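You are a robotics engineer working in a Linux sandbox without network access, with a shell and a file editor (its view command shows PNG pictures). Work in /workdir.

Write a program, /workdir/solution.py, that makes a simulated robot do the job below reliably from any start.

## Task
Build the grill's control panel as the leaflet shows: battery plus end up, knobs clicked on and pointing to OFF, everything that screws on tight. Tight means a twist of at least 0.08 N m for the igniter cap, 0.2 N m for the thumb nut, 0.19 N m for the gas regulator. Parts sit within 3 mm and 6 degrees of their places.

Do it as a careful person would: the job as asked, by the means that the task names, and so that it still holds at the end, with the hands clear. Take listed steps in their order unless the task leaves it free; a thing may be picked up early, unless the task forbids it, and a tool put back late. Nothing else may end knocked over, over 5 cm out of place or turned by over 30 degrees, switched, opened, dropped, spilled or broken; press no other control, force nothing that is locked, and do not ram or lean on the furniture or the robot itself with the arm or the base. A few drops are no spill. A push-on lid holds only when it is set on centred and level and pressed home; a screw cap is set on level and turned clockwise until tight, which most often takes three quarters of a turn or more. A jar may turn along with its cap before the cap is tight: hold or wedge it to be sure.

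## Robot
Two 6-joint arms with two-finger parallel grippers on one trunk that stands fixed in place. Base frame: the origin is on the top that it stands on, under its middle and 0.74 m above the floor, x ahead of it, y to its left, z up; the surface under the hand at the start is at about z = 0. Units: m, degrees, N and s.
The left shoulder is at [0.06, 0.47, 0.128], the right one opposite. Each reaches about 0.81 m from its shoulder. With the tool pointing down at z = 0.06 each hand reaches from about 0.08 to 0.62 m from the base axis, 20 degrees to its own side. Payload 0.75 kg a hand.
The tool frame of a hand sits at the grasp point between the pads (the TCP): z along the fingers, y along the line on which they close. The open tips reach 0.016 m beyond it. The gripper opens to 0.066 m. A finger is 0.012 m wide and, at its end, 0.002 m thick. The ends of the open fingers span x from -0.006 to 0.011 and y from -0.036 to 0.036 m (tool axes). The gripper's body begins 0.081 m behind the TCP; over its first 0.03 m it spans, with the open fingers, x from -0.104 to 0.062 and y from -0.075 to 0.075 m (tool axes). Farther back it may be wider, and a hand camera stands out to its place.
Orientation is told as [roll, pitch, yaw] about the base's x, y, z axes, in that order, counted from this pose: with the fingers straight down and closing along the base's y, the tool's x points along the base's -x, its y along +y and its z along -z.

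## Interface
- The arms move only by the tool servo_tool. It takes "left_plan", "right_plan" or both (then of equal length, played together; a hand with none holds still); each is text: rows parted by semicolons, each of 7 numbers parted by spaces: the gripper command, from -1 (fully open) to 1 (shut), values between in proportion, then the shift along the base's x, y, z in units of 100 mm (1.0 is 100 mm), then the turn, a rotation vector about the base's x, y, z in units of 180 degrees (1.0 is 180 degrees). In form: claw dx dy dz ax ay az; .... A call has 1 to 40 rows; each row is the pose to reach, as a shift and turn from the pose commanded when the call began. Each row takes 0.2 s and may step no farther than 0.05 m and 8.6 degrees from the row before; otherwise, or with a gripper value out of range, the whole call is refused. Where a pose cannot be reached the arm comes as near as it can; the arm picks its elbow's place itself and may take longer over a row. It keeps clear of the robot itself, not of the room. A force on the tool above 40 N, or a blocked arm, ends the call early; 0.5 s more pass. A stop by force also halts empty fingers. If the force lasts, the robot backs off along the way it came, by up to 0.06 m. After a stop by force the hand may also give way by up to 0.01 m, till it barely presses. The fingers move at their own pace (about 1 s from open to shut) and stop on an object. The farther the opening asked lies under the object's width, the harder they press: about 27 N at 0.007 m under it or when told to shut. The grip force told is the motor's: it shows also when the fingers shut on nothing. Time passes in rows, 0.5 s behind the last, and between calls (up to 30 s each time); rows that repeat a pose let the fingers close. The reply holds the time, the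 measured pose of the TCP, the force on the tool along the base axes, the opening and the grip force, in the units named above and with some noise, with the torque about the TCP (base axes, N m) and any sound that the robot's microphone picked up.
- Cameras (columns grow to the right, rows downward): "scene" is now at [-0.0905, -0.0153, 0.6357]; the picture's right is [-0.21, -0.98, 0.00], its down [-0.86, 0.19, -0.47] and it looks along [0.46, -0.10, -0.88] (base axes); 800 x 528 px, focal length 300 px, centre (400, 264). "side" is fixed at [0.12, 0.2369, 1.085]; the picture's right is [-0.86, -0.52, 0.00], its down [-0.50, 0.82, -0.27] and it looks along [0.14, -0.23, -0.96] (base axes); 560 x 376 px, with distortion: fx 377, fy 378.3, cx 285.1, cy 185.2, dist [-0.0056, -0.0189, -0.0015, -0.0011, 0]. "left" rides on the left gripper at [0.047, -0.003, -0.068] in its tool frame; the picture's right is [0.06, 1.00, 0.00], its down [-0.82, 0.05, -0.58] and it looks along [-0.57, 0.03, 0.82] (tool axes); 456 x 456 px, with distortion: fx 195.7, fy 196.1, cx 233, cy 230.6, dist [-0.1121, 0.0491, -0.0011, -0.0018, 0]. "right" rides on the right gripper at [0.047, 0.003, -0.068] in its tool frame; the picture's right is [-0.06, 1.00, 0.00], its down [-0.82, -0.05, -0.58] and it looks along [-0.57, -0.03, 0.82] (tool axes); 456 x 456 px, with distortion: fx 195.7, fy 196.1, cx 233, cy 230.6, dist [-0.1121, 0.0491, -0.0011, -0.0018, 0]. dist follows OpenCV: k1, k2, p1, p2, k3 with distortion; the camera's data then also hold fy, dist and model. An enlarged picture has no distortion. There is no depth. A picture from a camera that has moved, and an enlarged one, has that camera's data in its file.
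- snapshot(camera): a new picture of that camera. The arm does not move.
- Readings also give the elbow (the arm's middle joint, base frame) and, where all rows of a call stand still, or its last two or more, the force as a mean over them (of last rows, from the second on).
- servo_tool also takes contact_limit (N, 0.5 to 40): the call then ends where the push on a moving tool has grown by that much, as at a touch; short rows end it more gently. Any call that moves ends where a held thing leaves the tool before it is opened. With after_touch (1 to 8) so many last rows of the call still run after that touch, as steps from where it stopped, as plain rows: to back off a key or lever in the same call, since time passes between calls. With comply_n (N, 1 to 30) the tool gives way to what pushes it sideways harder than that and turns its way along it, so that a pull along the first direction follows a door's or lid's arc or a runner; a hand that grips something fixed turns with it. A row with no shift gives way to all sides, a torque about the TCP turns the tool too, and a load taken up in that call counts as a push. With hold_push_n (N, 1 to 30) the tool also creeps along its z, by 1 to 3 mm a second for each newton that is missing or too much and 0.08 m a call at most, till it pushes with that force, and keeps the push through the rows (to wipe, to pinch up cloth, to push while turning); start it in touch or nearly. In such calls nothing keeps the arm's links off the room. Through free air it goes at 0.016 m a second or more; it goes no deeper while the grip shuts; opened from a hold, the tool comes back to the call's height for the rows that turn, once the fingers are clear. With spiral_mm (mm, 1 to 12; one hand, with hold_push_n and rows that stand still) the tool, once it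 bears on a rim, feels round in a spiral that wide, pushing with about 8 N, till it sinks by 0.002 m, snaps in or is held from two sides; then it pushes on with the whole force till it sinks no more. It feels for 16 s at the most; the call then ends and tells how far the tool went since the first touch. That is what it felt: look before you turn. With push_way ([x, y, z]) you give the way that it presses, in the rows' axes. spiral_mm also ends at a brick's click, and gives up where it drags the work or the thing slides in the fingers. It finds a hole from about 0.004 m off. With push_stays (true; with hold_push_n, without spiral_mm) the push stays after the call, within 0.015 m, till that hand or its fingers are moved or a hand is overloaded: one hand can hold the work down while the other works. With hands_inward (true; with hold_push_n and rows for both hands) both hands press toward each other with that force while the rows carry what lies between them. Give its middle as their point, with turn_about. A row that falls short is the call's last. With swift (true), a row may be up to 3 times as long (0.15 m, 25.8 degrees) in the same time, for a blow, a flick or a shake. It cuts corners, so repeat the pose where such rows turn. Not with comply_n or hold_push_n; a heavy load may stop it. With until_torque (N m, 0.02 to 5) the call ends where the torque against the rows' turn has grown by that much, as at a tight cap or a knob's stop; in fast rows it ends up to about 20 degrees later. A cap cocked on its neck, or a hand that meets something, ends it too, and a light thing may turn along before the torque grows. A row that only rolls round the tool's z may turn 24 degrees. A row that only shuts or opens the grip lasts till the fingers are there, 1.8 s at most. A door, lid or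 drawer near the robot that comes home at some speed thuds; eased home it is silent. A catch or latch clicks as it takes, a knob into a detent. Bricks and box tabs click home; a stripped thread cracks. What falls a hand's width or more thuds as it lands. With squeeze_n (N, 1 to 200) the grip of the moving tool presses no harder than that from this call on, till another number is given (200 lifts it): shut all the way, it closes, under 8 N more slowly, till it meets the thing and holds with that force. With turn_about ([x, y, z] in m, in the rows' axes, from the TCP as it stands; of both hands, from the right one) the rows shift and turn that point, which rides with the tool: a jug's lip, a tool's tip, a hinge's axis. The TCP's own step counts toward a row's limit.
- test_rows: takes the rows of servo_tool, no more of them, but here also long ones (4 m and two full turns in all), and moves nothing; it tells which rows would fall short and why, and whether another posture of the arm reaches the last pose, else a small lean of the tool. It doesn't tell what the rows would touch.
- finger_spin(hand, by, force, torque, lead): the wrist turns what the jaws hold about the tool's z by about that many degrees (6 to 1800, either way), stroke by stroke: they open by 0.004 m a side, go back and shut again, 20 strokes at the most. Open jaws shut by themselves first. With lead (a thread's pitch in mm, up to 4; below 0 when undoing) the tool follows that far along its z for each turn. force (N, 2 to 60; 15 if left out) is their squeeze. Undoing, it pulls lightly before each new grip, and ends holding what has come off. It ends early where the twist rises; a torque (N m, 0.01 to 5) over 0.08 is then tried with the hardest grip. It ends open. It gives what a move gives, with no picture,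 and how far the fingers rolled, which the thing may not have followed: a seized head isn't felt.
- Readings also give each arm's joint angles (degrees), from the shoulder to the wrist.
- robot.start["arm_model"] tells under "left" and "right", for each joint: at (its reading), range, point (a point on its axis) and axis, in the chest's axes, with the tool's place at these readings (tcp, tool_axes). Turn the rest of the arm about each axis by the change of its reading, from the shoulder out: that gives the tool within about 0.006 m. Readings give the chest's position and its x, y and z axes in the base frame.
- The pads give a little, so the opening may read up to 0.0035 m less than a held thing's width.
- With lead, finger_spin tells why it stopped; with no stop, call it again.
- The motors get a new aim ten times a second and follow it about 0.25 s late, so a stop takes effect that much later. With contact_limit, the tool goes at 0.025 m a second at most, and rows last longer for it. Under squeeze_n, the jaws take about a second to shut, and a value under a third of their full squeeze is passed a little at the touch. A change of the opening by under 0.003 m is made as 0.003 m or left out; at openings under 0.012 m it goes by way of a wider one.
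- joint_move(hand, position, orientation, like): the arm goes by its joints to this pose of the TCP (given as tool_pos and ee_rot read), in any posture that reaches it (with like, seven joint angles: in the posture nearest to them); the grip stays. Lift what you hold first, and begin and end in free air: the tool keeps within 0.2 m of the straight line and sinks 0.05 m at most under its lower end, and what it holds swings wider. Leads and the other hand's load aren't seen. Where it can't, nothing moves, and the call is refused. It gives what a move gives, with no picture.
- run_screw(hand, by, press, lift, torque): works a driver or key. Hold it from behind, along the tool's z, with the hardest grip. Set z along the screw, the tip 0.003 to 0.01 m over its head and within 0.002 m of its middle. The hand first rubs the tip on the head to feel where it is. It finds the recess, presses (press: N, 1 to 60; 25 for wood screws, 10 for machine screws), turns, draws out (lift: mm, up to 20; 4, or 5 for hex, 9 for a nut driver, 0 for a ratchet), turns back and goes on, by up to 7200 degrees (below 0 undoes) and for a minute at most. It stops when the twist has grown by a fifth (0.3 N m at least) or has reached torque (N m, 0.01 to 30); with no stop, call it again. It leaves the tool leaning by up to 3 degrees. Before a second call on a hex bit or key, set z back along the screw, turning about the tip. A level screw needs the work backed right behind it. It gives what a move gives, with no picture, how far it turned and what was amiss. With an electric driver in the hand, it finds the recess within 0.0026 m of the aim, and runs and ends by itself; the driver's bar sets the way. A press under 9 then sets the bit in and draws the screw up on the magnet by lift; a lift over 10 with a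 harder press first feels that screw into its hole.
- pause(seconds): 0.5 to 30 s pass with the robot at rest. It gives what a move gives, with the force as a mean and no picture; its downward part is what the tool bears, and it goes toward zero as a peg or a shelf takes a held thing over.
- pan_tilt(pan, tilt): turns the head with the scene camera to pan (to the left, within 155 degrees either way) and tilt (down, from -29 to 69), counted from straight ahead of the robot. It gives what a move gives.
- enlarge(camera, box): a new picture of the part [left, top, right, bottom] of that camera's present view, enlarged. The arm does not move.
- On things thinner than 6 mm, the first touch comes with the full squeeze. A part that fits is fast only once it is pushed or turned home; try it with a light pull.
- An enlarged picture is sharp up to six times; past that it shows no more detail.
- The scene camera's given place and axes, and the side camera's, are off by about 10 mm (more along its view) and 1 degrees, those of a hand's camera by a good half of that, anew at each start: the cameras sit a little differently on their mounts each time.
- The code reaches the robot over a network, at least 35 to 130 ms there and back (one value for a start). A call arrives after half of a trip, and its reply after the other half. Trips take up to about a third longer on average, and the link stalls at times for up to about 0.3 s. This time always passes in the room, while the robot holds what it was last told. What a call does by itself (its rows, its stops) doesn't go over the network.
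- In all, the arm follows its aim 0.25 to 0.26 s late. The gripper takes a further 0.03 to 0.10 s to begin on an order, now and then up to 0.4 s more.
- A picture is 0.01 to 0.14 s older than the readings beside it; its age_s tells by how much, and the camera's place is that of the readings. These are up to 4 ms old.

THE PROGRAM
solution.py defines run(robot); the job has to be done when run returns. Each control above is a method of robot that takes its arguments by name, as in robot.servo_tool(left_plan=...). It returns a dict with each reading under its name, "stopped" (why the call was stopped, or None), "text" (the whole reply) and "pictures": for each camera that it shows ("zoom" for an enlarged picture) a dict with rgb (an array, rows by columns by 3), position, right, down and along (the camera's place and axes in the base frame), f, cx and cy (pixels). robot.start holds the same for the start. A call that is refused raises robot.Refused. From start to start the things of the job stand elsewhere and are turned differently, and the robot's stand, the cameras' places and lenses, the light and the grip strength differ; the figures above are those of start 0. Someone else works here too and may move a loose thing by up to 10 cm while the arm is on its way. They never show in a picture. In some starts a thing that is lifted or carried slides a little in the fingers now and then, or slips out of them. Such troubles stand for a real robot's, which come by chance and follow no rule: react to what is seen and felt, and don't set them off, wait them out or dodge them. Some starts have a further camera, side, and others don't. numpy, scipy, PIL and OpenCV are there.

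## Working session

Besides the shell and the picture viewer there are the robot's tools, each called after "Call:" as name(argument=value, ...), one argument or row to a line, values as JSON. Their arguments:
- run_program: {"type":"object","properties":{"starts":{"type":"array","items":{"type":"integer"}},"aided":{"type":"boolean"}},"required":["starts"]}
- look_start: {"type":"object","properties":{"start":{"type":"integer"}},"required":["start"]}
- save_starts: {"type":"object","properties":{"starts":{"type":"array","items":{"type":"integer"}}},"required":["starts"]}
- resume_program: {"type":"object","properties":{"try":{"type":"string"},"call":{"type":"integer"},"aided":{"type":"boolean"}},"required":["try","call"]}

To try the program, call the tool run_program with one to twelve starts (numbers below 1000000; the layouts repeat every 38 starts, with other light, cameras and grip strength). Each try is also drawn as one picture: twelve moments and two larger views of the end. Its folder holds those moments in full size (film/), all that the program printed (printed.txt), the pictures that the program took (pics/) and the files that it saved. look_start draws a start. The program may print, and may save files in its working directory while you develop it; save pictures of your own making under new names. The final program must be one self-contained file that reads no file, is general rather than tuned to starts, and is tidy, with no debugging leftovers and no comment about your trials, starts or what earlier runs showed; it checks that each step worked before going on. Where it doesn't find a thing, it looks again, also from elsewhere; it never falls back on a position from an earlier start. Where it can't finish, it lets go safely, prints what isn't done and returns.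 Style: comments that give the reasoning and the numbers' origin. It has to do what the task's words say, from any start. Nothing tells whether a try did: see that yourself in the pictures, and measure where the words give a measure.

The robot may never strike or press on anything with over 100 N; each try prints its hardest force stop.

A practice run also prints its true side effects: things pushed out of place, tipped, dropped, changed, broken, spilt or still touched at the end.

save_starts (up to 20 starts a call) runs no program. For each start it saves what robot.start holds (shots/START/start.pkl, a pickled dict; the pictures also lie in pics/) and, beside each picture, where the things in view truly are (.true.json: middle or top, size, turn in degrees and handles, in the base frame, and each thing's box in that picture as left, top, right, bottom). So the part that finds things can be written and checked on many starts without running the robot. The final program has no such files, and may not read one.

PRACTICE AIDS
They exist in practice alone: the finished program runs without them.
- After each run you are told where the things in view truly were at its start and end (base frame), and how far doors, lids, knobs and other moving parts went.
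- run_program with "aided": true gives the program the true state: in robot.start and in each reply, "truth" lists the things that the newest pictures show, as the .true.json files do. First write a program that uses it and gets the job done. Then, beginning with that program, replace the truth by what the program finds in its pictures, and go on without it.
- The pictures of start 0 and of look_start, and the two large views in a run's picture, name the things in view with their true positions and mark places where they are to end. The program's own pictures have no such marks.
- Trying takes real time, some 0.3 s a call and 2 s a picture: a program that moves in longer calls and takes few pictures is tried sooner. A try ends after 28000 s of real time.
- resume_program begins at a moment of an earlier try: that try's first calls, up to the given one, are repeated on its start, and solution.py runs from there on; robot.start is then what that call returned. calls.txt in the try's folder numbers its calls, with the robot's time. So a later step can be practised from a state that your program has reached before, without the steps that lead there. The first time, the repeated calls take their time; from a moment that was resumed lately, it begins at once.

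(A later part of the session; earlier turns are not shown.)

View /workdir/dev/v.png

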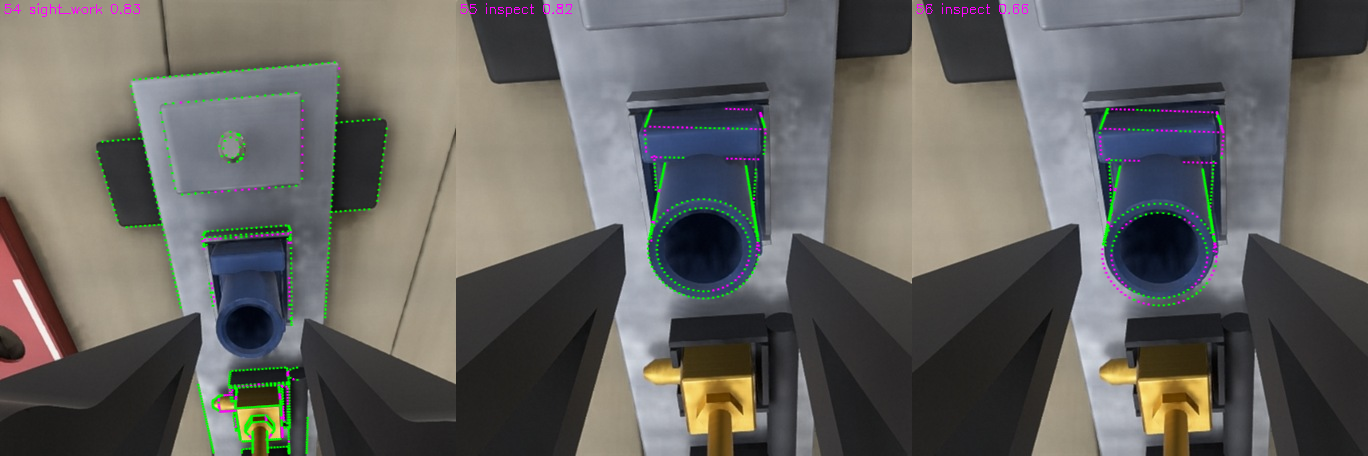

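```bash
cd /workdir && wc -l src/*.py && cat src/p0_head.py && cat src/p3_arm.py
```

```text
    97 src/p0_head.py
   342 src/p1_shape.py
   233 src/p2_things.py
   311 src/p3_arm.py
   120 src/p4_bench.py
   195 src/p5_survey.py
   243 src/p6_plan.py
   480 src/p7_job.py
  2021 total
"""Builds the grill's control panel."""
import collections
import functools
import itertools

import cv2
import numpy as np
from scipy.optimize import least_squares
from scipy.spatial import ConvexHull
from scipy.spatial.transform import Rotation

# Lengths are in millimetres and angles in degrees throughout; only the calls to the robot convert.
# A pose is a 4 x 4 matrix.

X, Y, Z = np.eye(3)


def unit(v):
    v = np.asarray(v, float)
    return v / np.maximum(np.linalg.norm(v, axis=-1, keepdims=True), 1e-12)


def pose(at=(0, 0, 0), turn=(0, 0, 0)):
    """The pose at a point, turned by a rotation vector or a rotation matrix."""
    T = np.eye(4)
    turn = np.asarray(turn, float)
    T[:3, :3] = turn if turn.ndim == 2 else cv2.Rodrigues(np.radians(turn))[0]
    T[:3, 3] = at
    return T


def inv(T):
    return pose(-T[:3, :3].T @ T[:3, 3], T[:3, :3].T)


def carry(T, points):
    return np.asarray(points, float) @ T[:3, :3].T + T[:3, 3]


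def turn_of(R):
    return Rotation.from_matrix(R[:3, :3]).as_rotvec(degrees=True)


def gap(A, B):
    """Shift and turn, in the outer axes, that take pose A to pose B."""
    return np.r_[B[:3, 3] - A[:3, 3], turn_of(B[:3, :3] @ A[:3, :3].T)]


def moved(T, step):
    """The inverse of gap: pose T after a shift, and a turn about its own origin."""
    return pose(T[:3, 3] + step[:3], pose(turn=step[3:])[:3, :3] @ T[:3, :3])


def shifted(T, shift):
    return pose(T[:3, 3] + shift, T[:3, :3])


def yaw_of(T):
    return np.degrees(np.arctan2(T[1, 0], T[0, 0]))


def tilt_of(T):
    return angle_between(T[:3, 2], Z)


def angle_between(a, b):
    return np.degrees(np.arccos(np.clip(unit(a) @ unit(b), -1, 1)))


def swing(a, b):
    """The smallest turn that takes direction a to direction b."""
    return unit(np.cross(a, b)) * angle_between(a, b)


def wrap(angle, period=360.0):
    return (angle + period / 2) % period - period / 2


def length(v):
    return float(np.linalg.norm(v))


def corners(xs, ys, zs):
    return np.array(list(itertools.product(xs, ys, zs)), float)


def euler(order, angles):
    return Rotation.from_euler(order, angles, degrees=True).as_matrix()


def spun(T, angle):
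    """Pose T turned about its own z."""
    return T @ pose(turn=Z * angle)


class Setback(Exception):
    """A step did not go as planned; the text tells what was seen or felt."""


# ---------------------------------------------------------------------------------------------
# The arms
# ---------------------------------------------------------------------------------------------

# Link lengths and the forward set of the elbow, from the joints' places in robot.start["arm_model"].
UPPER_ARM, FOREARM, WRIST_TO_TCP, ELBOW_SET = 305.94, 300.0, 200.0, 11.31
FINGERS_DOWN = np.diag([-1.0, 1.0, -1.0])
OPEN = 66.0
GIVE = np.array([0, 0.29, 0.215, 0, 0.26, 0])       # degrees that the joints yield to one N m, as measured


def hand_pose(at, yaw, tilt=0.0):
    """The fingers pointing down, or tilted about the line on which they close."""
    return pose(at, euler("ZY", (yaw, tilt)) @ FINGERS_DOWN)


def camera_of(picture):
    u, _, v = np.linalg.svd(np.array([picture[key] for key in ("right", "down", "along")], float).T)
    return pose(1000 * np.asarray(picture["position"]), u @ v)


def enlarge(robot, name, lens, camera, points, border):
    """An enlarged picture that just holds the points, for a camera at the given pose."""
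    p = carry(inv(camera), points)
    flat = np.clip(p[:, :2] / np.maximum(p[:, 2:], 1.0), -1.6, 1.6)
    k1, k2 = lens.get("dist", (0.0, 0.0))[:2]
    r2 = np.square(flat).sum(1, keepdims=True)
    pixels = flat * (1 + k1 * r2 + k2 * r2 * r2) * lens["f"] + (lens["cx"], lens["cy"])
    size = np.array(lens["rgb"].shape[1::-1], float)
    low, high = np.clip(pixels.min(0), 0, size), np.clip(pixels.max(0), 0, size)
    half = size / 2 * np.clip(((high - low) / size).max() + border, 1 / 6, 1)
    middle = np.clip((low + high) / 2, half, size - half)
    box = [int(round(edge)) for edge in (*(middle - half), *(middle + half))]
    return robot.enlarge(camera=name, box=box)["pictures"]["zoom"]


class Arm:
    """One arm. It is steered in joint angles, since both of its faults are the joints':
    each lags behind its command by its friction, and each reads off by a fixed angle."""

    def __init__(self, robot, side):
        self.robot, self.side = robot, side
        start = robot.start
        self.shoulder = 1000 * (np.array(start["chest position"]) + start["arm_model"][side]["point"][1])
        # The waist meets the robot's body at 77 degrees inward and 65 outward (test_rows tells);
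        # at 30 the elbow is 8 mm from full stretch. The other limits are those of arm_model.
        inward = -1 if side == "left" else 1
        waist = sorted((76.5 * inward, -64.0 * inward))
        self.low = np.array([waist[0], -104, 30, -175, 12, -172], float)
        self.high = np.array([waist[1], 70, 178, 175, 126, 172], float)
        self.error = np.zeros(6)                # true angle minus reading
        self.claw = -1.0
        self.refused = []                       # poses that the robot would not take
        self.clicked = False                    # whether a click was heard since this was last reset
        self.take(start)
        self.lag = self.slack(self.read)[0]     # command minus reading
        self.lens = start["pictures"][side]
        self.told_mount = inv(self.place(self.read)) @ camera_of(self.lens)
        self.mount = self.told_mount
        # At rest the arm points a little outward, where it hides nothing from the head's camera.
        self.rest = hand_pose((self.shoulder + (256, -45 * inward, 0)) * (1, 1, 0) + 260 * Z, -10 * inward)

    # Kinematics. Both work on one pose or on a stack of them.

    def place(self, q):
        q = np.asarray(q, float)
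        fore = euler("ZY", np.stack([q[..., 0], q[..., 1] + q[..., 2]], -1))
        upper = euler("ZY", np.stack([q[..., 0], q[..., 1] + ELBOW_SET], -1))
        T = np.zeros(q.shape[:-1] + (4, 4))
        T[..., :3, :3], T[..., 3, 3] = fore @ euler("ZYZ", q[..., 3:]), 1
        T[..., :3, 3] = (self.shoulder + UPPER_ARM * upper[..., 2] + FOREARM * fore[..., 2]
                         + WRIST_TO_TCP * T[..., :3, 2])
        return T

    def joints(self, T):
        """Joint angles for a tool pose; out of reach, the elbow comes out straight."""
        wrist = T[..., :3, 3] - WRIST_TO_TCP * T[..., :3, 2] - self.shoulder
        bend = np.arccos(np.clip(((wrist ** 2).sum(-1) - UPPER_ARM ** 2 - FOREARM ** 2)
                                 / (2 * UPPER_ARM * FOREARM), -1, 1))
        waist = np.arctan2(wrist[..., 1], wrist[..., 0])
        lean = (np.arctan2(np.hypot(wrist[..., 0], wrist[..., 1]), wrist[..., 2])
                - np.arctan2(FOREARM * np.sin(bend), UPPER_ARM + FOREARM * np.cos(bend)))
        R = np.swapaxes(euler("ZY", np.degrees(np.stack([waist, lean + bend], -1))), -1, -2) @ T[..., :3, :3]
        q = [waist, lean, bend, np.arctan2(R[..., 1, 2], R[..., 0, 2]),
             np.arccos(np.clip(R[..., 2, 2], -1, 1)), np.arctan2(R[..., 2, 1], -R[..., 2, 0])]
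        return np.degrees(np.stack(q, -1)) + (0, -ELBOW_SET, ELBOW_SET, 0, 0, 0)

    @staticmethod
    def slack(q):
        """Command minus reading that the arm's weight causes at each joint, and how far friction lets
        it vary either way. Both grow with the links' lever; the factors are fitted to measured moves."""
        upper, fore, hand = (np.sin(np.radians(a)) for a in
                             (q[..., 1] + ELBOW_SET, q[..., 1] + q[..., 2], q[..., 1] + q[..., 2] + q[..., 4]))
        shoulder, elbow, none = upper + 0.52 * fore + 0.31 * hand, fore + 0.43 * hand, 0 * hand
        sag = -np.stack([none, 0.94 * shoulder, 0.5 * elbow, none, 0.26 * hand, none], -1)
        return sag, np.array([0.06, 0.22, 0.2, 0.1, 0.12, 0.14]) + np.abs(sag) * (0, 0.4, 0.2, 0, 0, 0)

    def readings_for(self, T):
        return self.joints(T) - self.error

    @property
    def tool(self):
        """Where the tool truly is, as far as is known."""
        return self.place(self.read + self.error)

    def take(self, reply):
        turn = euler("xyz", reply[self.side + "_ee_rot"]) @ FINGERS_DOWN
        self.read = self.joints(pose(1000 * np.array(reply[self.side + "_tool_pos"]), turn))
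        self.width = 1000 * reply[self.side + "_width"]
        self.squeeze = reply[self.side + "_finger_force"]
        self.clicked |= "snap" in str(reply.get("heard"))
        self.reply = reply

    def leeway(self, T):
        """The degrees left to the nearest joint limit, for one pose or a stack."""
        q = self.readings_for(T)
        # Rolled toward the forearm, the hand's bracket takes up about 20 degrees of the wrist's bend.
        bracket = 106 + np.maximum(0, 150 - np.abs(q[..., 5])) - q[..., 4]
        return np.minimum(np.minimum(q - self.low, self.high - q).min(-1), bracket)

    def base_room(self, T):
        """The robot keeps the fingers about 132 mm and their rail 155 mm from the waist's axis (test_rows
        tells, give or take 20 mm by direction). This is what one pose, or a stack, leaves beyond that."""
        points = np.array([(0, y * half, z, 1) for half, z in ((44, 0), (35, -95)) for y in (-1, 0, 1)]).T
        distances = np.linalg.norm((T @ points)[..., :2, :] - self.shoulder[:2, None], axis=-2)
        return (distances - np.repeat((132, 155), 3)).min(-1)

    def can_take(self, T):
        """Asks the robot whether it would bring the tool down to a pose, and notes it if not."""
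        above = self.within_reach(shifted(T, Z * 100))
        path = np.vstack([self.sweep(self.tool, above), self.line(above, T)])
        rows = self.place(path[np.linspace(0, len(path) - 1, 30).astype(int)])
        reply = self.robot.test_rows(**self.plan(rows))
        if any("fall short" in key and "30" in str(value).split("(")[0] for key, value in reply.items()):
            self.refused.append(T)
            return False
        return True

    def within_reach(self, T, spare=2.0):
        """Pose T, leaning out about the TCP no more than the joints need to have some degrees to spare."""
        if self.leeway(T) > spare:
            return T
        outward = unit((T[:3, 3] - self.shoulder) * (1, 1, 0))
        turns = Rotation.from_rotvec(np.outer(np.arange(0, 40, 0.5), np.cross(outward, Z)), degrees=True)
        leaning = np.tile(T, (len(turns), 1, 1))
        leaning[:, :3, :3] = turns.as_matrix() @ T[:3, :3]
        leeway = self.leeway(leaning)
        return leaning[np.argmax(leeway >= min(spare, leeway.max() - 1))]

    # Motion

    def plan(self, aims):
        steps = [gap(self.place(self.read + self.lag), aim) / np.repeat((100, 180), 3) for aim in aims]
        return {self.side + "_plan": ";".join(" ".join(f"{value:.5f}" for value in (self.claw, *step)) for step in steps)}

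    def send(self, aims, **options):
        """Commands the tool through the aims, one to a row. False if the robot ended that early."""
        for first in range(0, len(aims), 40):
            rows = aims[first:first + 40]
            self.take(self.robot.servo_tool(**self.plan(rows), **options))
            self.lag = wrap(self.joints(rows[-1]) - self.read)
            if self.reply["stopped"] or any("out of reach" in key for key in self.reply):
                self.lag = np.zeros(6)
                return False
        return True

    def follow(self, path, stride=45.0, turn=8.0, pressing=False, **options):
        """Runs along finely spaced joint readings, each command led by the joint's play."""
        sag, play = self.slack(path)
        leads = [np.clip(self.lag - sag[0], -play[0], play[0])]
        for step, limit in zip(np.diff(np.vstack([self.read, path]), axis=0), play):
            leads.append(np.clip(leads[-1] + 4 * step, -limit, limit))
        lags = sag + leads[1:]
        aims = self.place(np.vstack([self.read + self.lag, path + lags]))
        moves = np.array([gap(a, b) for a, b in zip(aims, aims[1:])])
        # A row goes a stride or a turn at most; the first and the last are short, so nothing jerks.
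        cost = np.r_[0, np.cumsum(np.maximum(np.linalg.norm(moves[:, :3], axis=1) / stride,
                                             np.linalg.norm(moves[:, 3:], axis=1) / turn))]
        total = cost[-1]
        marks = [*np.linspace(0.5, total - 0.5, int(total) + 1), total - 0.12] if total > 1 else [0.8 * total]
        rows = []
        for at in np.interp([*marks, total], cost, np.arange(len(cost))):
            index = min(int(at), len(moves) - 1)
            rows.append(moved(aims[index], moves[index] * (at - index)))
        done = self.send(rows, **options)
        if done and not pressing:
            self.lag = lags[-1]
        return done

    def line(self, A, B):
        step = gap(A, B)
        count = int(max(length(step[:3]) / 4, length(step[3:]) / 1.5)) + 1
        return self.readings_for(np.array([moved(A, step * (k + 1) / count) for k in range(count)]))

    def sweep(self, A, B):
        """The way by the joints, which keeps inside their limits, levelled where the reach allows."""
        start, goal = self.readings_for(A), self.readings_for(B)
        share = np.linspace(0, 1, int(np.abs(goal - start).max()) + 3)[1:]
        path = start + share[:, None] * (goal - start)
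        poses = self.place(path + self.error)
        poses[:, 2, 3] = A[2, 3] + share * (B[2, 3] - A[2, 3])
        return self.readings_for(poses) if self.leeway(poses).min() > self.leeway(np.array([A, B])).min().clip(max=6) - 1 else path

    def run(self, path, **options):
        if not self.follow(path, **options):
            if not self.reply["stopped"]:
                self.refused.append(self.place(path[-1] + self.error))
            raise Setback(f"the {self.side} arm fell short: {self.reply['stopped'] or 'out of reach'}")

    def go(self, T, within=None, **options):
        """Moves in a straight line; with a tolerance, corrects until the readings agree."""
        self.run(self.line(self.tool, T), **options)
        for _ in range(4 if within else 0):
            miss = gap(self.tool, T)
            if length(miss[:2]) < within and abs(miss[2]) < 1.5 * within and length(miss[3:]) < within:
                break
            self.run(self.line(self.tool, T))

    def roll(self, to, turn=22.0, **options):
        """Rolls the hand about its own axis to a reading of the last joint. False if it stopped before."""
        command = self.read + self.lag
        rolls = np.linspace(command[5], to, int(abs(to - command[5]) / turn) + 2)[1:]
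        return self.send([self.place(np.r_[command[:5], roll]) for roll in rolls], **options)

    def settle(self, T):
        """Comes down to a pose from a little farther up, so that the joints end leaning on their friction
        the way they would go on. A degree at the shoulder and at the elbow is more than their play."""
        goal = self.readings_for(T)
        above = goal + (0, -1, -1, 0, 2, 0)
        self.run(np.vstack([self.line(self.tool, self.place(above + self.error)), np.linspace(above, goal, 8)]), stride=5)

    def push(self, force):
        """Presses straight down, by the command at which the soft joints give just that force."""
        sinks = np.array([-gap(self.tool, self.place(self.read + self.error + step))[2] for step in np.eye(6)])
        sag, play = self.slack(self.read)
        lag = sag + (GIVE > 0) * np.sign(sinks) * play + GIVE * force * np.degrees(sinks) / 1000
        self.send(self.place(self.read + np.linspace(self.lag, lag, 7)[[1, 2, 3, 4, 5, 6, 6]]))

    def relax(self):
        """Takes the command back to where the arm is, so that it no longer presses."""
        self.follow(self.read[None])

    def grip(self, width, **options):
        self.claw, lag = float(np.clip(1 - 2 * width / OPEN, -1, 1)), self.lag
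        self.send([self.place(self.read + lag)], **options)
        self.lag = lag

    # The hand's camera

    def look(self, points, border=0.1):
        picture = enlarge(self.robot, self.side, self.lens, self.tool @ self.mount, points, border)
        return View(picture, self.tool @ self.mount)

    def body(self):
        """The room that the whole arm takes up, in the base frame."""
        shape = Shape().add(hand_shape(round(self.width)), self.tool).add(fingers_shape(round(self.width)), self.tool)
        elbow = self.shoulder + UPPER_ARM * euler("ZY", (self.read[0], self.read[1]))[:, 2]
        for ends in ((self.shoulder, elbow), (elbow, carry(self.tool, Z * -WRIST_TO_TCP))):
            shape.block(np.vstack([end + corners(*[(-28, 28)] * 3) for end in ends]))
        return shape

    def fingers(self):
        """The fingers as something that hides what is behind them."""
        return fingers_shape(round(self.width)), self.tool, 1.5

    def find_camera(self):
        """Finds how the camera truly sits on the hand, from where the fingers show at three openings."""
        views, shapes = [], []
        for width in (33, 50, OPEN):
            self.grip(width)
            views.append(self.look(carry(self.tool, corners((-10, 15), (-45, 45), (-25, 16))), border=0.05))
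            views[-1].camera = self.told_mount
            shapes.append(fingers_shape(self.width))
        fits = []
        for ahead in (0, -10, 10, -20, 20):
            T = locate(shapes[0], [pose(self.told_mount[:3, 2] * ahead)], views[0], 20, (8, 8, 8, 0.6, 0.6, 0.6)).T
            fits.append(fit(shapes, T, views, (8, 8, 8, 0.6, 0.6, 0.6), expected=pose()))
        best = max(fits, key=lambda each: each.support)
        if best.support < 0.7:
            raise Setback(f"the {self.side} camera does not show its fingers clearly")
        self.mount = inv(best.T) @ self.told_mount


class Head:
    """The scene camera."""

    def __init__(self, robot):
        self.robot = robot
        self.lens = robot.start["pictures"]["scene"]
        self.told = camera_of(self.lens)
        self.mount = pose()         # the true pose of the camera within the one that is told

    def look(self, points, border=0.02):
        camera = self.told @ self.mount
        p = carry(inv(camera), points)
        if (np.abs(p[:, :2]) * self.lens["f"] > 0.92 * p[:, 2:] * (self.lens["cx"], self.lens["cy"])).any():
            x, y, z = np.mean(points, axis=0) - camera[:3, 3]
            self.robot.pan_tilt(pan=float(np.degrees(np.arctan2(y, x))),
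                                tilt=float(min(np.degrees(np.arctan2(-z, np.hypot(x, y))), 68)))
            camera = camera_of(self.robot.snapshot(camera="scene")["pictures"]["scene"]) @ self.mount
        picture = enlarge(self.robot, "scene", self.lens, camera, points, border)
        self.told = camera_of(picture)
        return View(picture, self.told @ self.mount)

    def find_camera(self, view, shape, known, seen):
        """Finds how the camera truly sits, from a thing at a known pose that a view showed at another."""
        from_camera = Shape().add(shape, inv(view.camera) @ known)
        found = fit(from_camera, seen @ inv(known) @ view.camera, [view], (10, 10, 10, 1, 1, 1), expected=view.camera)
        self.mount = self.mount @ inv(found.T) @ view.camera
```

```bash
cd /workdir && cat dev/build.py && cat dev/h.py && cat dev/ed.py
```

```text
# usage: build.py [experiment.py]  -> solution.py
import sys,glob
src=''.join(open(f).read() for f in sorted(glob.glob('/workdir/src/p*.py')))
for f in sys.argv[1:]: src+='\n\n'+open(f).read()
open('/workdir/solution.py','w').write(src); compile(src,'solution.py','exec'); print(len(src.splitlines()),'lines')
# dev harness: logs to log.txt, keeps fitted views in views/, prints a short summary
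import os,sys,time,pickle,traceback,json
np.set_printoptions(precision=1,suppress=True,linewidth=200)
_log=open('log.txt','w'); os.makedirs('views',exist_ok=True); _S=dict(n=0,calls=0,truth={},job=None,last=None,cmd={},depth=0)
_NAME={'gas valve':'valve','knob bezel':'bezel','burner knob':'knob','thumb nut':'thumb nut','spark igniter':'igniter','igniter battery':'battery','front panel':'panel','igniter cap':'igniter cap','gas regulator':'regulator','gas manifold':'manifold'}
_CFG=json.load(open('/workdir/dev/cfg.json'))
def L(*a):
  if a: print(f"[{_S['calls']}]",*[round(x,2) if isinstance(x,float) else x for x in a],file=_log,flush=True)
def _read(r,s): return pose(1000*np.array(r[s+'_tool_pos']),euler('xyz',r[s+'_ee_rot'])@FINGERS_DOWN)
class _Rob:
    def __init__(s,r,start): s.r=r; s.start=start; s.Refused=r.Refused
    def __getattr__(s,n):
        f=getattr(s.r,n)
        def call(**k):
            _S['calls']+=1; r=f(**k); _S['last']=r
            if r.get('truth'): _S['truth']=r['truth']
            std=('time_s','left_','right_','chest','head','text','pictures','stopped','truth')
            ex={a:str(b)[:150] for a,b in r.items() if not a.startswith(std) and 'joints allow' not in a and 'stops so' not in a}
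            if r.get('stopped') or (ex and n not in('enlarge','snapshot') and 'every row is in reach' not in ex) or n=='finger_spin': L('  !',n,{a:b for a,b in k.items() if 'plan' not in a},str(r.get('stopped'))[16:80],ex)
            for sd in ('left','right'):
                if n=='servo_tool' and sd+'_plan' in k:
                    row=np.array(k[sd+'_plan'].split(';')[-1].split(),float)[1:]*np.repeat((100,180),3)
                    c=_S['cmd'][sd]=moved(_S['cmd'].get(sd,_read(s.start,sd)),row)
                    L('   c',sd[0],k[sd+'_plan'].count(';')+1,'at',_read(r,sd)[:3,3],'cmd-read',gap(_read(r,sd),c),'F',np.array(r[sd+'_ft_force']),'w',r[sd+'_width']*1000,'el',r[sd+'_joint angles'][3])
            return r
        return call
def _true(name,near):
    c=[t for t in _S['truth'] if _NAME.get(t['name'])==name]
    if not c: return None
    return min(c,key=lambda t:length(np.array(t['centre'][:2])*1000-near[:2]))
def _rel(th=None):
    j=_S['job']; th=th or j.thing
    if th is None: return ''
    T=th.T if j.hold is None else j.arm.tool@j.hold
    if th in j.bench.mounted: T=j.bench.manifold@T
    t=_true(th.kind.name,T[:3,3]); m=_true('manifold',T[:3,3])
    if not t: return ''
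    M=pose((m['centre'][0]*1000,m['centre'][1]*1000,0),Z*m['yaw']) if m else j.bench.manifold
    return f"TRUE {carry(inv(M),np.array(t['centre'])*1000)} foot {t['foot_top_z'][0]*1000:.0f} yaw {wrap(t['yaw']-yaw_of(M)):.0f} tilt {t['tilt']}"
def _keep(who,shape,guess,view,f,others):
    _S['n']+=1; L(f'   v{_S["n"]} {who} sup',f.support,f.count,'moved',gap(guess,f.T))
    p,t,_=view.outline(shape,f.T,others); px,n=view.across(f.T,p,t) if len(p) else (np.zeros((0,2)),)*2
    ok=np.zeros(0,bool)
    if len(p): off,cl=view.find_edges(px,n,2); ok=(abs(off)<1.6)&(cl>.25)
    j=_S['job']; hand=j.arm and j.arm.tool
    cv2.imwrite(f'views/{_S["n"]}.jpg',view.rgb[...,::-1],[cv2.IMWRITE_JPEG_QUALITY,93])
    pickle.dump(dict(who=who,px=px.astype(np.float32),ok=ok,T=f.T,guess=guess,camera=view.camera,f=view.f,cx=view.centre[0]+.5,cy=view.centre[1]+.5,kind=j.thing and j.thing.kind.name,tool=hand,width=j.arm and j.arm.width,sup=f.support,
        mounted=[(t.kind.name,t.T) for t in j.bench.mounted]),open(f'views/{_S["n"]}.pkl','wb'))
_locate,_fit=locate,fit
_QUIET=('recognise','identify','calibrate','find_camera','<genexpr>','<listcomp>','<lambda>')
def locate(shape,guesses,view,reach,spread,others=(),**k):
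    f=_locate(shape,guesses,view,reach,spread,others,**k); who=sys._getframe(1).f_code.co_name
    if who not in _QUIET: _keep(who,shape,guesses[0],view,f,others)
    return f
def fit(shape,T,views,spread,others=(),*a,**k):
    f=_fit(shape,T,views,spread,others,*a,**k); who=sys._getframe(1).f_code.co_name
    if who not in _QUIET: _keep(who,shape,T,views[0],f,others)
    return f
def _wrap(cls,name,before=None,after=None):
    f=getattr(cls,name)
    def g(s,*a,**k):
        if before: L(*before(s,*a,**k))
        r=f(s,*a,**k)
        if after: L(*(after(s,r,*a,**k) or ()))
        return r
    setattr(cls,name,g)
def _force(j): return np.array(j.arm.reply[j.arm.side+'_ft_force'])
_KINDS={k.name:k for k in LEAFLET_ORDER+[STAND]}
def _save(j):
    b=j.bench; st={k:v for k,v in j.robot.start.items()}
    pickle.dump(dict(start=st,calls=_S['calls'],cmd=_S['cmd'],manifold=b.manifold,leaflet=b.leaflet,loose=[(t.kind.name,t.T) for t in b.loose],mounted=[(t.kind.name,t.T) for t in b.mounted],
      arms=[{k:getattr(a,k) for k in('lag','error','claw','read','width','mount')} for a in b.arms],head=(b.head.told,b.head.mount)),open(f'state{len(b.mounted)}.pkl','wb'))
    return ('STATE',len(b.mounted),'t',_S['last'].get('time_s'))
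def _load(robot,path):
    d=pickle.load(open(path,'rb')); j=_Job(_Rob(robot,d['start'])); b=j.bench; _S.update(calls=d['calls'],cmd=d['cmd'])
    b.manifold,b.leaflet=d['manifold'],d['leaflet']; b.loose=[Thing(_KINDS[n],T) for n,T in d['loose']]; b.mounted=[Thing(_KINDS[n],T) for n,T in d['mounted']]
    for t in b.mounted: b.work=Shape().add(b.work,pose()).add(t.kind.shape,t.T)
    for a,v in zip(b.arms,d['arms']): a.__dict__.update(v)
    b.head.told,b.head.mount=d['head']; j.prepare=lambda:None
    return j
_wrap(Job,'pick',lambda s,t,p:('PICK',t.kind.name,p.grip.arm.side,'final',p.final,'cost',float(p.cost),'w',p.grip.width,p.start[:3,3],'tilt',float(tilt_of(p.start)),'q',p.grip.arm.joints(p.start@p.grip.G)),
      lambda s,r,t,p:(' picked w',s.arm.width,'F',s.arm.squeeze,'hold-nominal',gap(inv(p.grip.G),s.hold)) if r else (' replan',t.T[:3,3],'tilt',float(tilt_of(t.T)),_rel()))
_wrap(Job,'set_down',lambda s,T:('SETDOWN',T[:3,3],'tilt',float(tilt_of(T))),lambda s,r,T:(' set',gap(T,s.thing.T),'tilt',float(tilt_of(s.thing.T)),_rel()))
_wrap(Job,'align',lambda s,seat:(' ALIGN',seat[:3,3],'q',s.arm.joints(s.bench.manifold@seat@inv(s.hold))),lambda s,r,seat:(' aligned',gap(r,s.arm.tool@s.hold),'hold-nominal',gap(inv(s.grip.G),s.hold),_rel()))
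_wrap(Job,'lower',None,lambda s,r,p,fl:(' lowered',float(s.height_over(p)-fl),gap(p,s.arm.tool@s.hold),'F',_force(s),_rel()))
_wrap(Arm,'push',None,lambda s,r,f,**k:(' pushed',f,'at',s.tool[:3,3],'F',_force(_S['job']),s.clicked))
_wrap(Arm,'roll',None,lambda s,r,to,**k:('  roll',r,s.read[5],'z',s.tool[2,3],'w',s.width,'tq',s.reply[s.side+'_torque'][2],_rel()) if k.get('until_torque') else None)
_wrap(Job,'tighten',None,lambda s,r,p,roll:('  tighten',r,'w',s.arm.width,'walk',gap(p,s.arm.tool)[:2],_rel()))
_wrap(Job,'inspect',None,lambda s,r,seat:(' inspected',gap(seat,r),'misfit',float(s.thing.kind.misfit(seat,r))))
_wrap(Job,'fasten',None,lambda s,r,T:(' MOUNTED',s.bench.mounted[-1].kind.name,_rel(s.bench.mounted[-1])))
_wrap(Job,'hover',None,lambda s,r,p,l:('  hover',gap(shifted(p,Z*(l+3)),s.arm.tool@s.hold),'el',s.arm.read[2],_rel()))
_wrap(Job,'sink',None,lambda s,r,*a:(' SUNK',s.thing.kind.name,r))
_wrap(Job,'refasten',lambda s:('REFASTEN',))
def _loud(name):
    f=getattr(Job,name)
    def g(s,*a,**k):
        try: return f(s,*a,**k)
        except Setback: raise
        except Exception: L('CRASH',traceback.format_exc()); print('CRASH',traceback.format_exc().splitlines()[-1][:200]); raise
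    setattr(Job,name,g)
for _n in('fill','prepare','recover'): _loud(_n)
_wrap(Job,'fill',None,lambda s,r,*a:_save(s))
_wrap(Job,'prepare',None,lambda s,r,*a:_save(s))
_wrap(Job,'seek',lambda s,k:('SEEK',k.name))
_wrap(Job,'recover',lambda s:('RECOVER',))
_wrap(Survey,'run',None,lambda s,r:('SURVEY',[(t.kind.name,*t.T[:2,3].round().astype(int).tolist(),round(tilt_of(t.T))) for t in s.bench.loose],'MISSING',[k.name for k in s.missing()]))
_wrap(Survey,'solve',None,lambda s,r,riddles,wood,tried:(' riddles',[v.at_height(np.argwhere(b)[:,::-1].mean(0),10)[:2].round().tolist() for v,b in riddles],'missing',[k.name for k in s.missing()]) if riddles else None)
_init=Setback.__init__
def _sb(s,m): _init(s,m); L('SETBACK',m,_rel() if _S['job'] else ''); print('!',_S['calls'],m)
Setback.__init__=_sb
def _slide(j):
    t=_true(j.thing.kind.name,(j.arm.tool@j.hold)[:3,3])
    return (carry(inv(j.arm.tool),np.array(t['centre'])*1000)-carry(j.hold,j.thing.kind.shape.bounds().mean(0)),t['tilt']) if t else ''
_wrap(Job,'sight_held',None,lambda s,r,*a,**k:('   held',r,gap(inv(s.grip.G),s.hold),'w',s.arm.width,'true-est',*_slide(s)))
_run,_Job=run,Job
def run(robot):
    global Job
    resumed=robot.start.get('time_s')!=0
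    j=_S['job']=_load(robot,_CFG['resume']) if resumed else _Job(_Rob(robot,robot.start)); t0=time.process_time(); w0=time.time()
    Job=lambda r:j
    try:
        if resumed and _CFG.get('resurvey'): j.survey.run()
        if _CFG.get('steps'): del STEPS[_CFG['steps']:]
        _run(j.robot)
    except Exception: L(traceback.format_exc()); print(traceback.format_exc().splitlines()[-1])
    print('mounted',len(j.bench.mounted),'cpu',round(time.process_time()-t0),'wall',round(time.time()-w0))
def sub(path,a,b,n=1):
    path='/workdir/src/'+path if '/' not in path else path
    s=open(path).read(); assert s.count(a)>=1,(path,a); open(path,'w').write(s.replace(a,b,n))
def between(path,a,b,new):
    path='/workdir/src/'+path if '/' not in path else path
    s=open(path).read(); i=s.index(a); j=s.index(b,i) if b else len(s); open(path,'w').write(s[:i]+new+s[j:])
```

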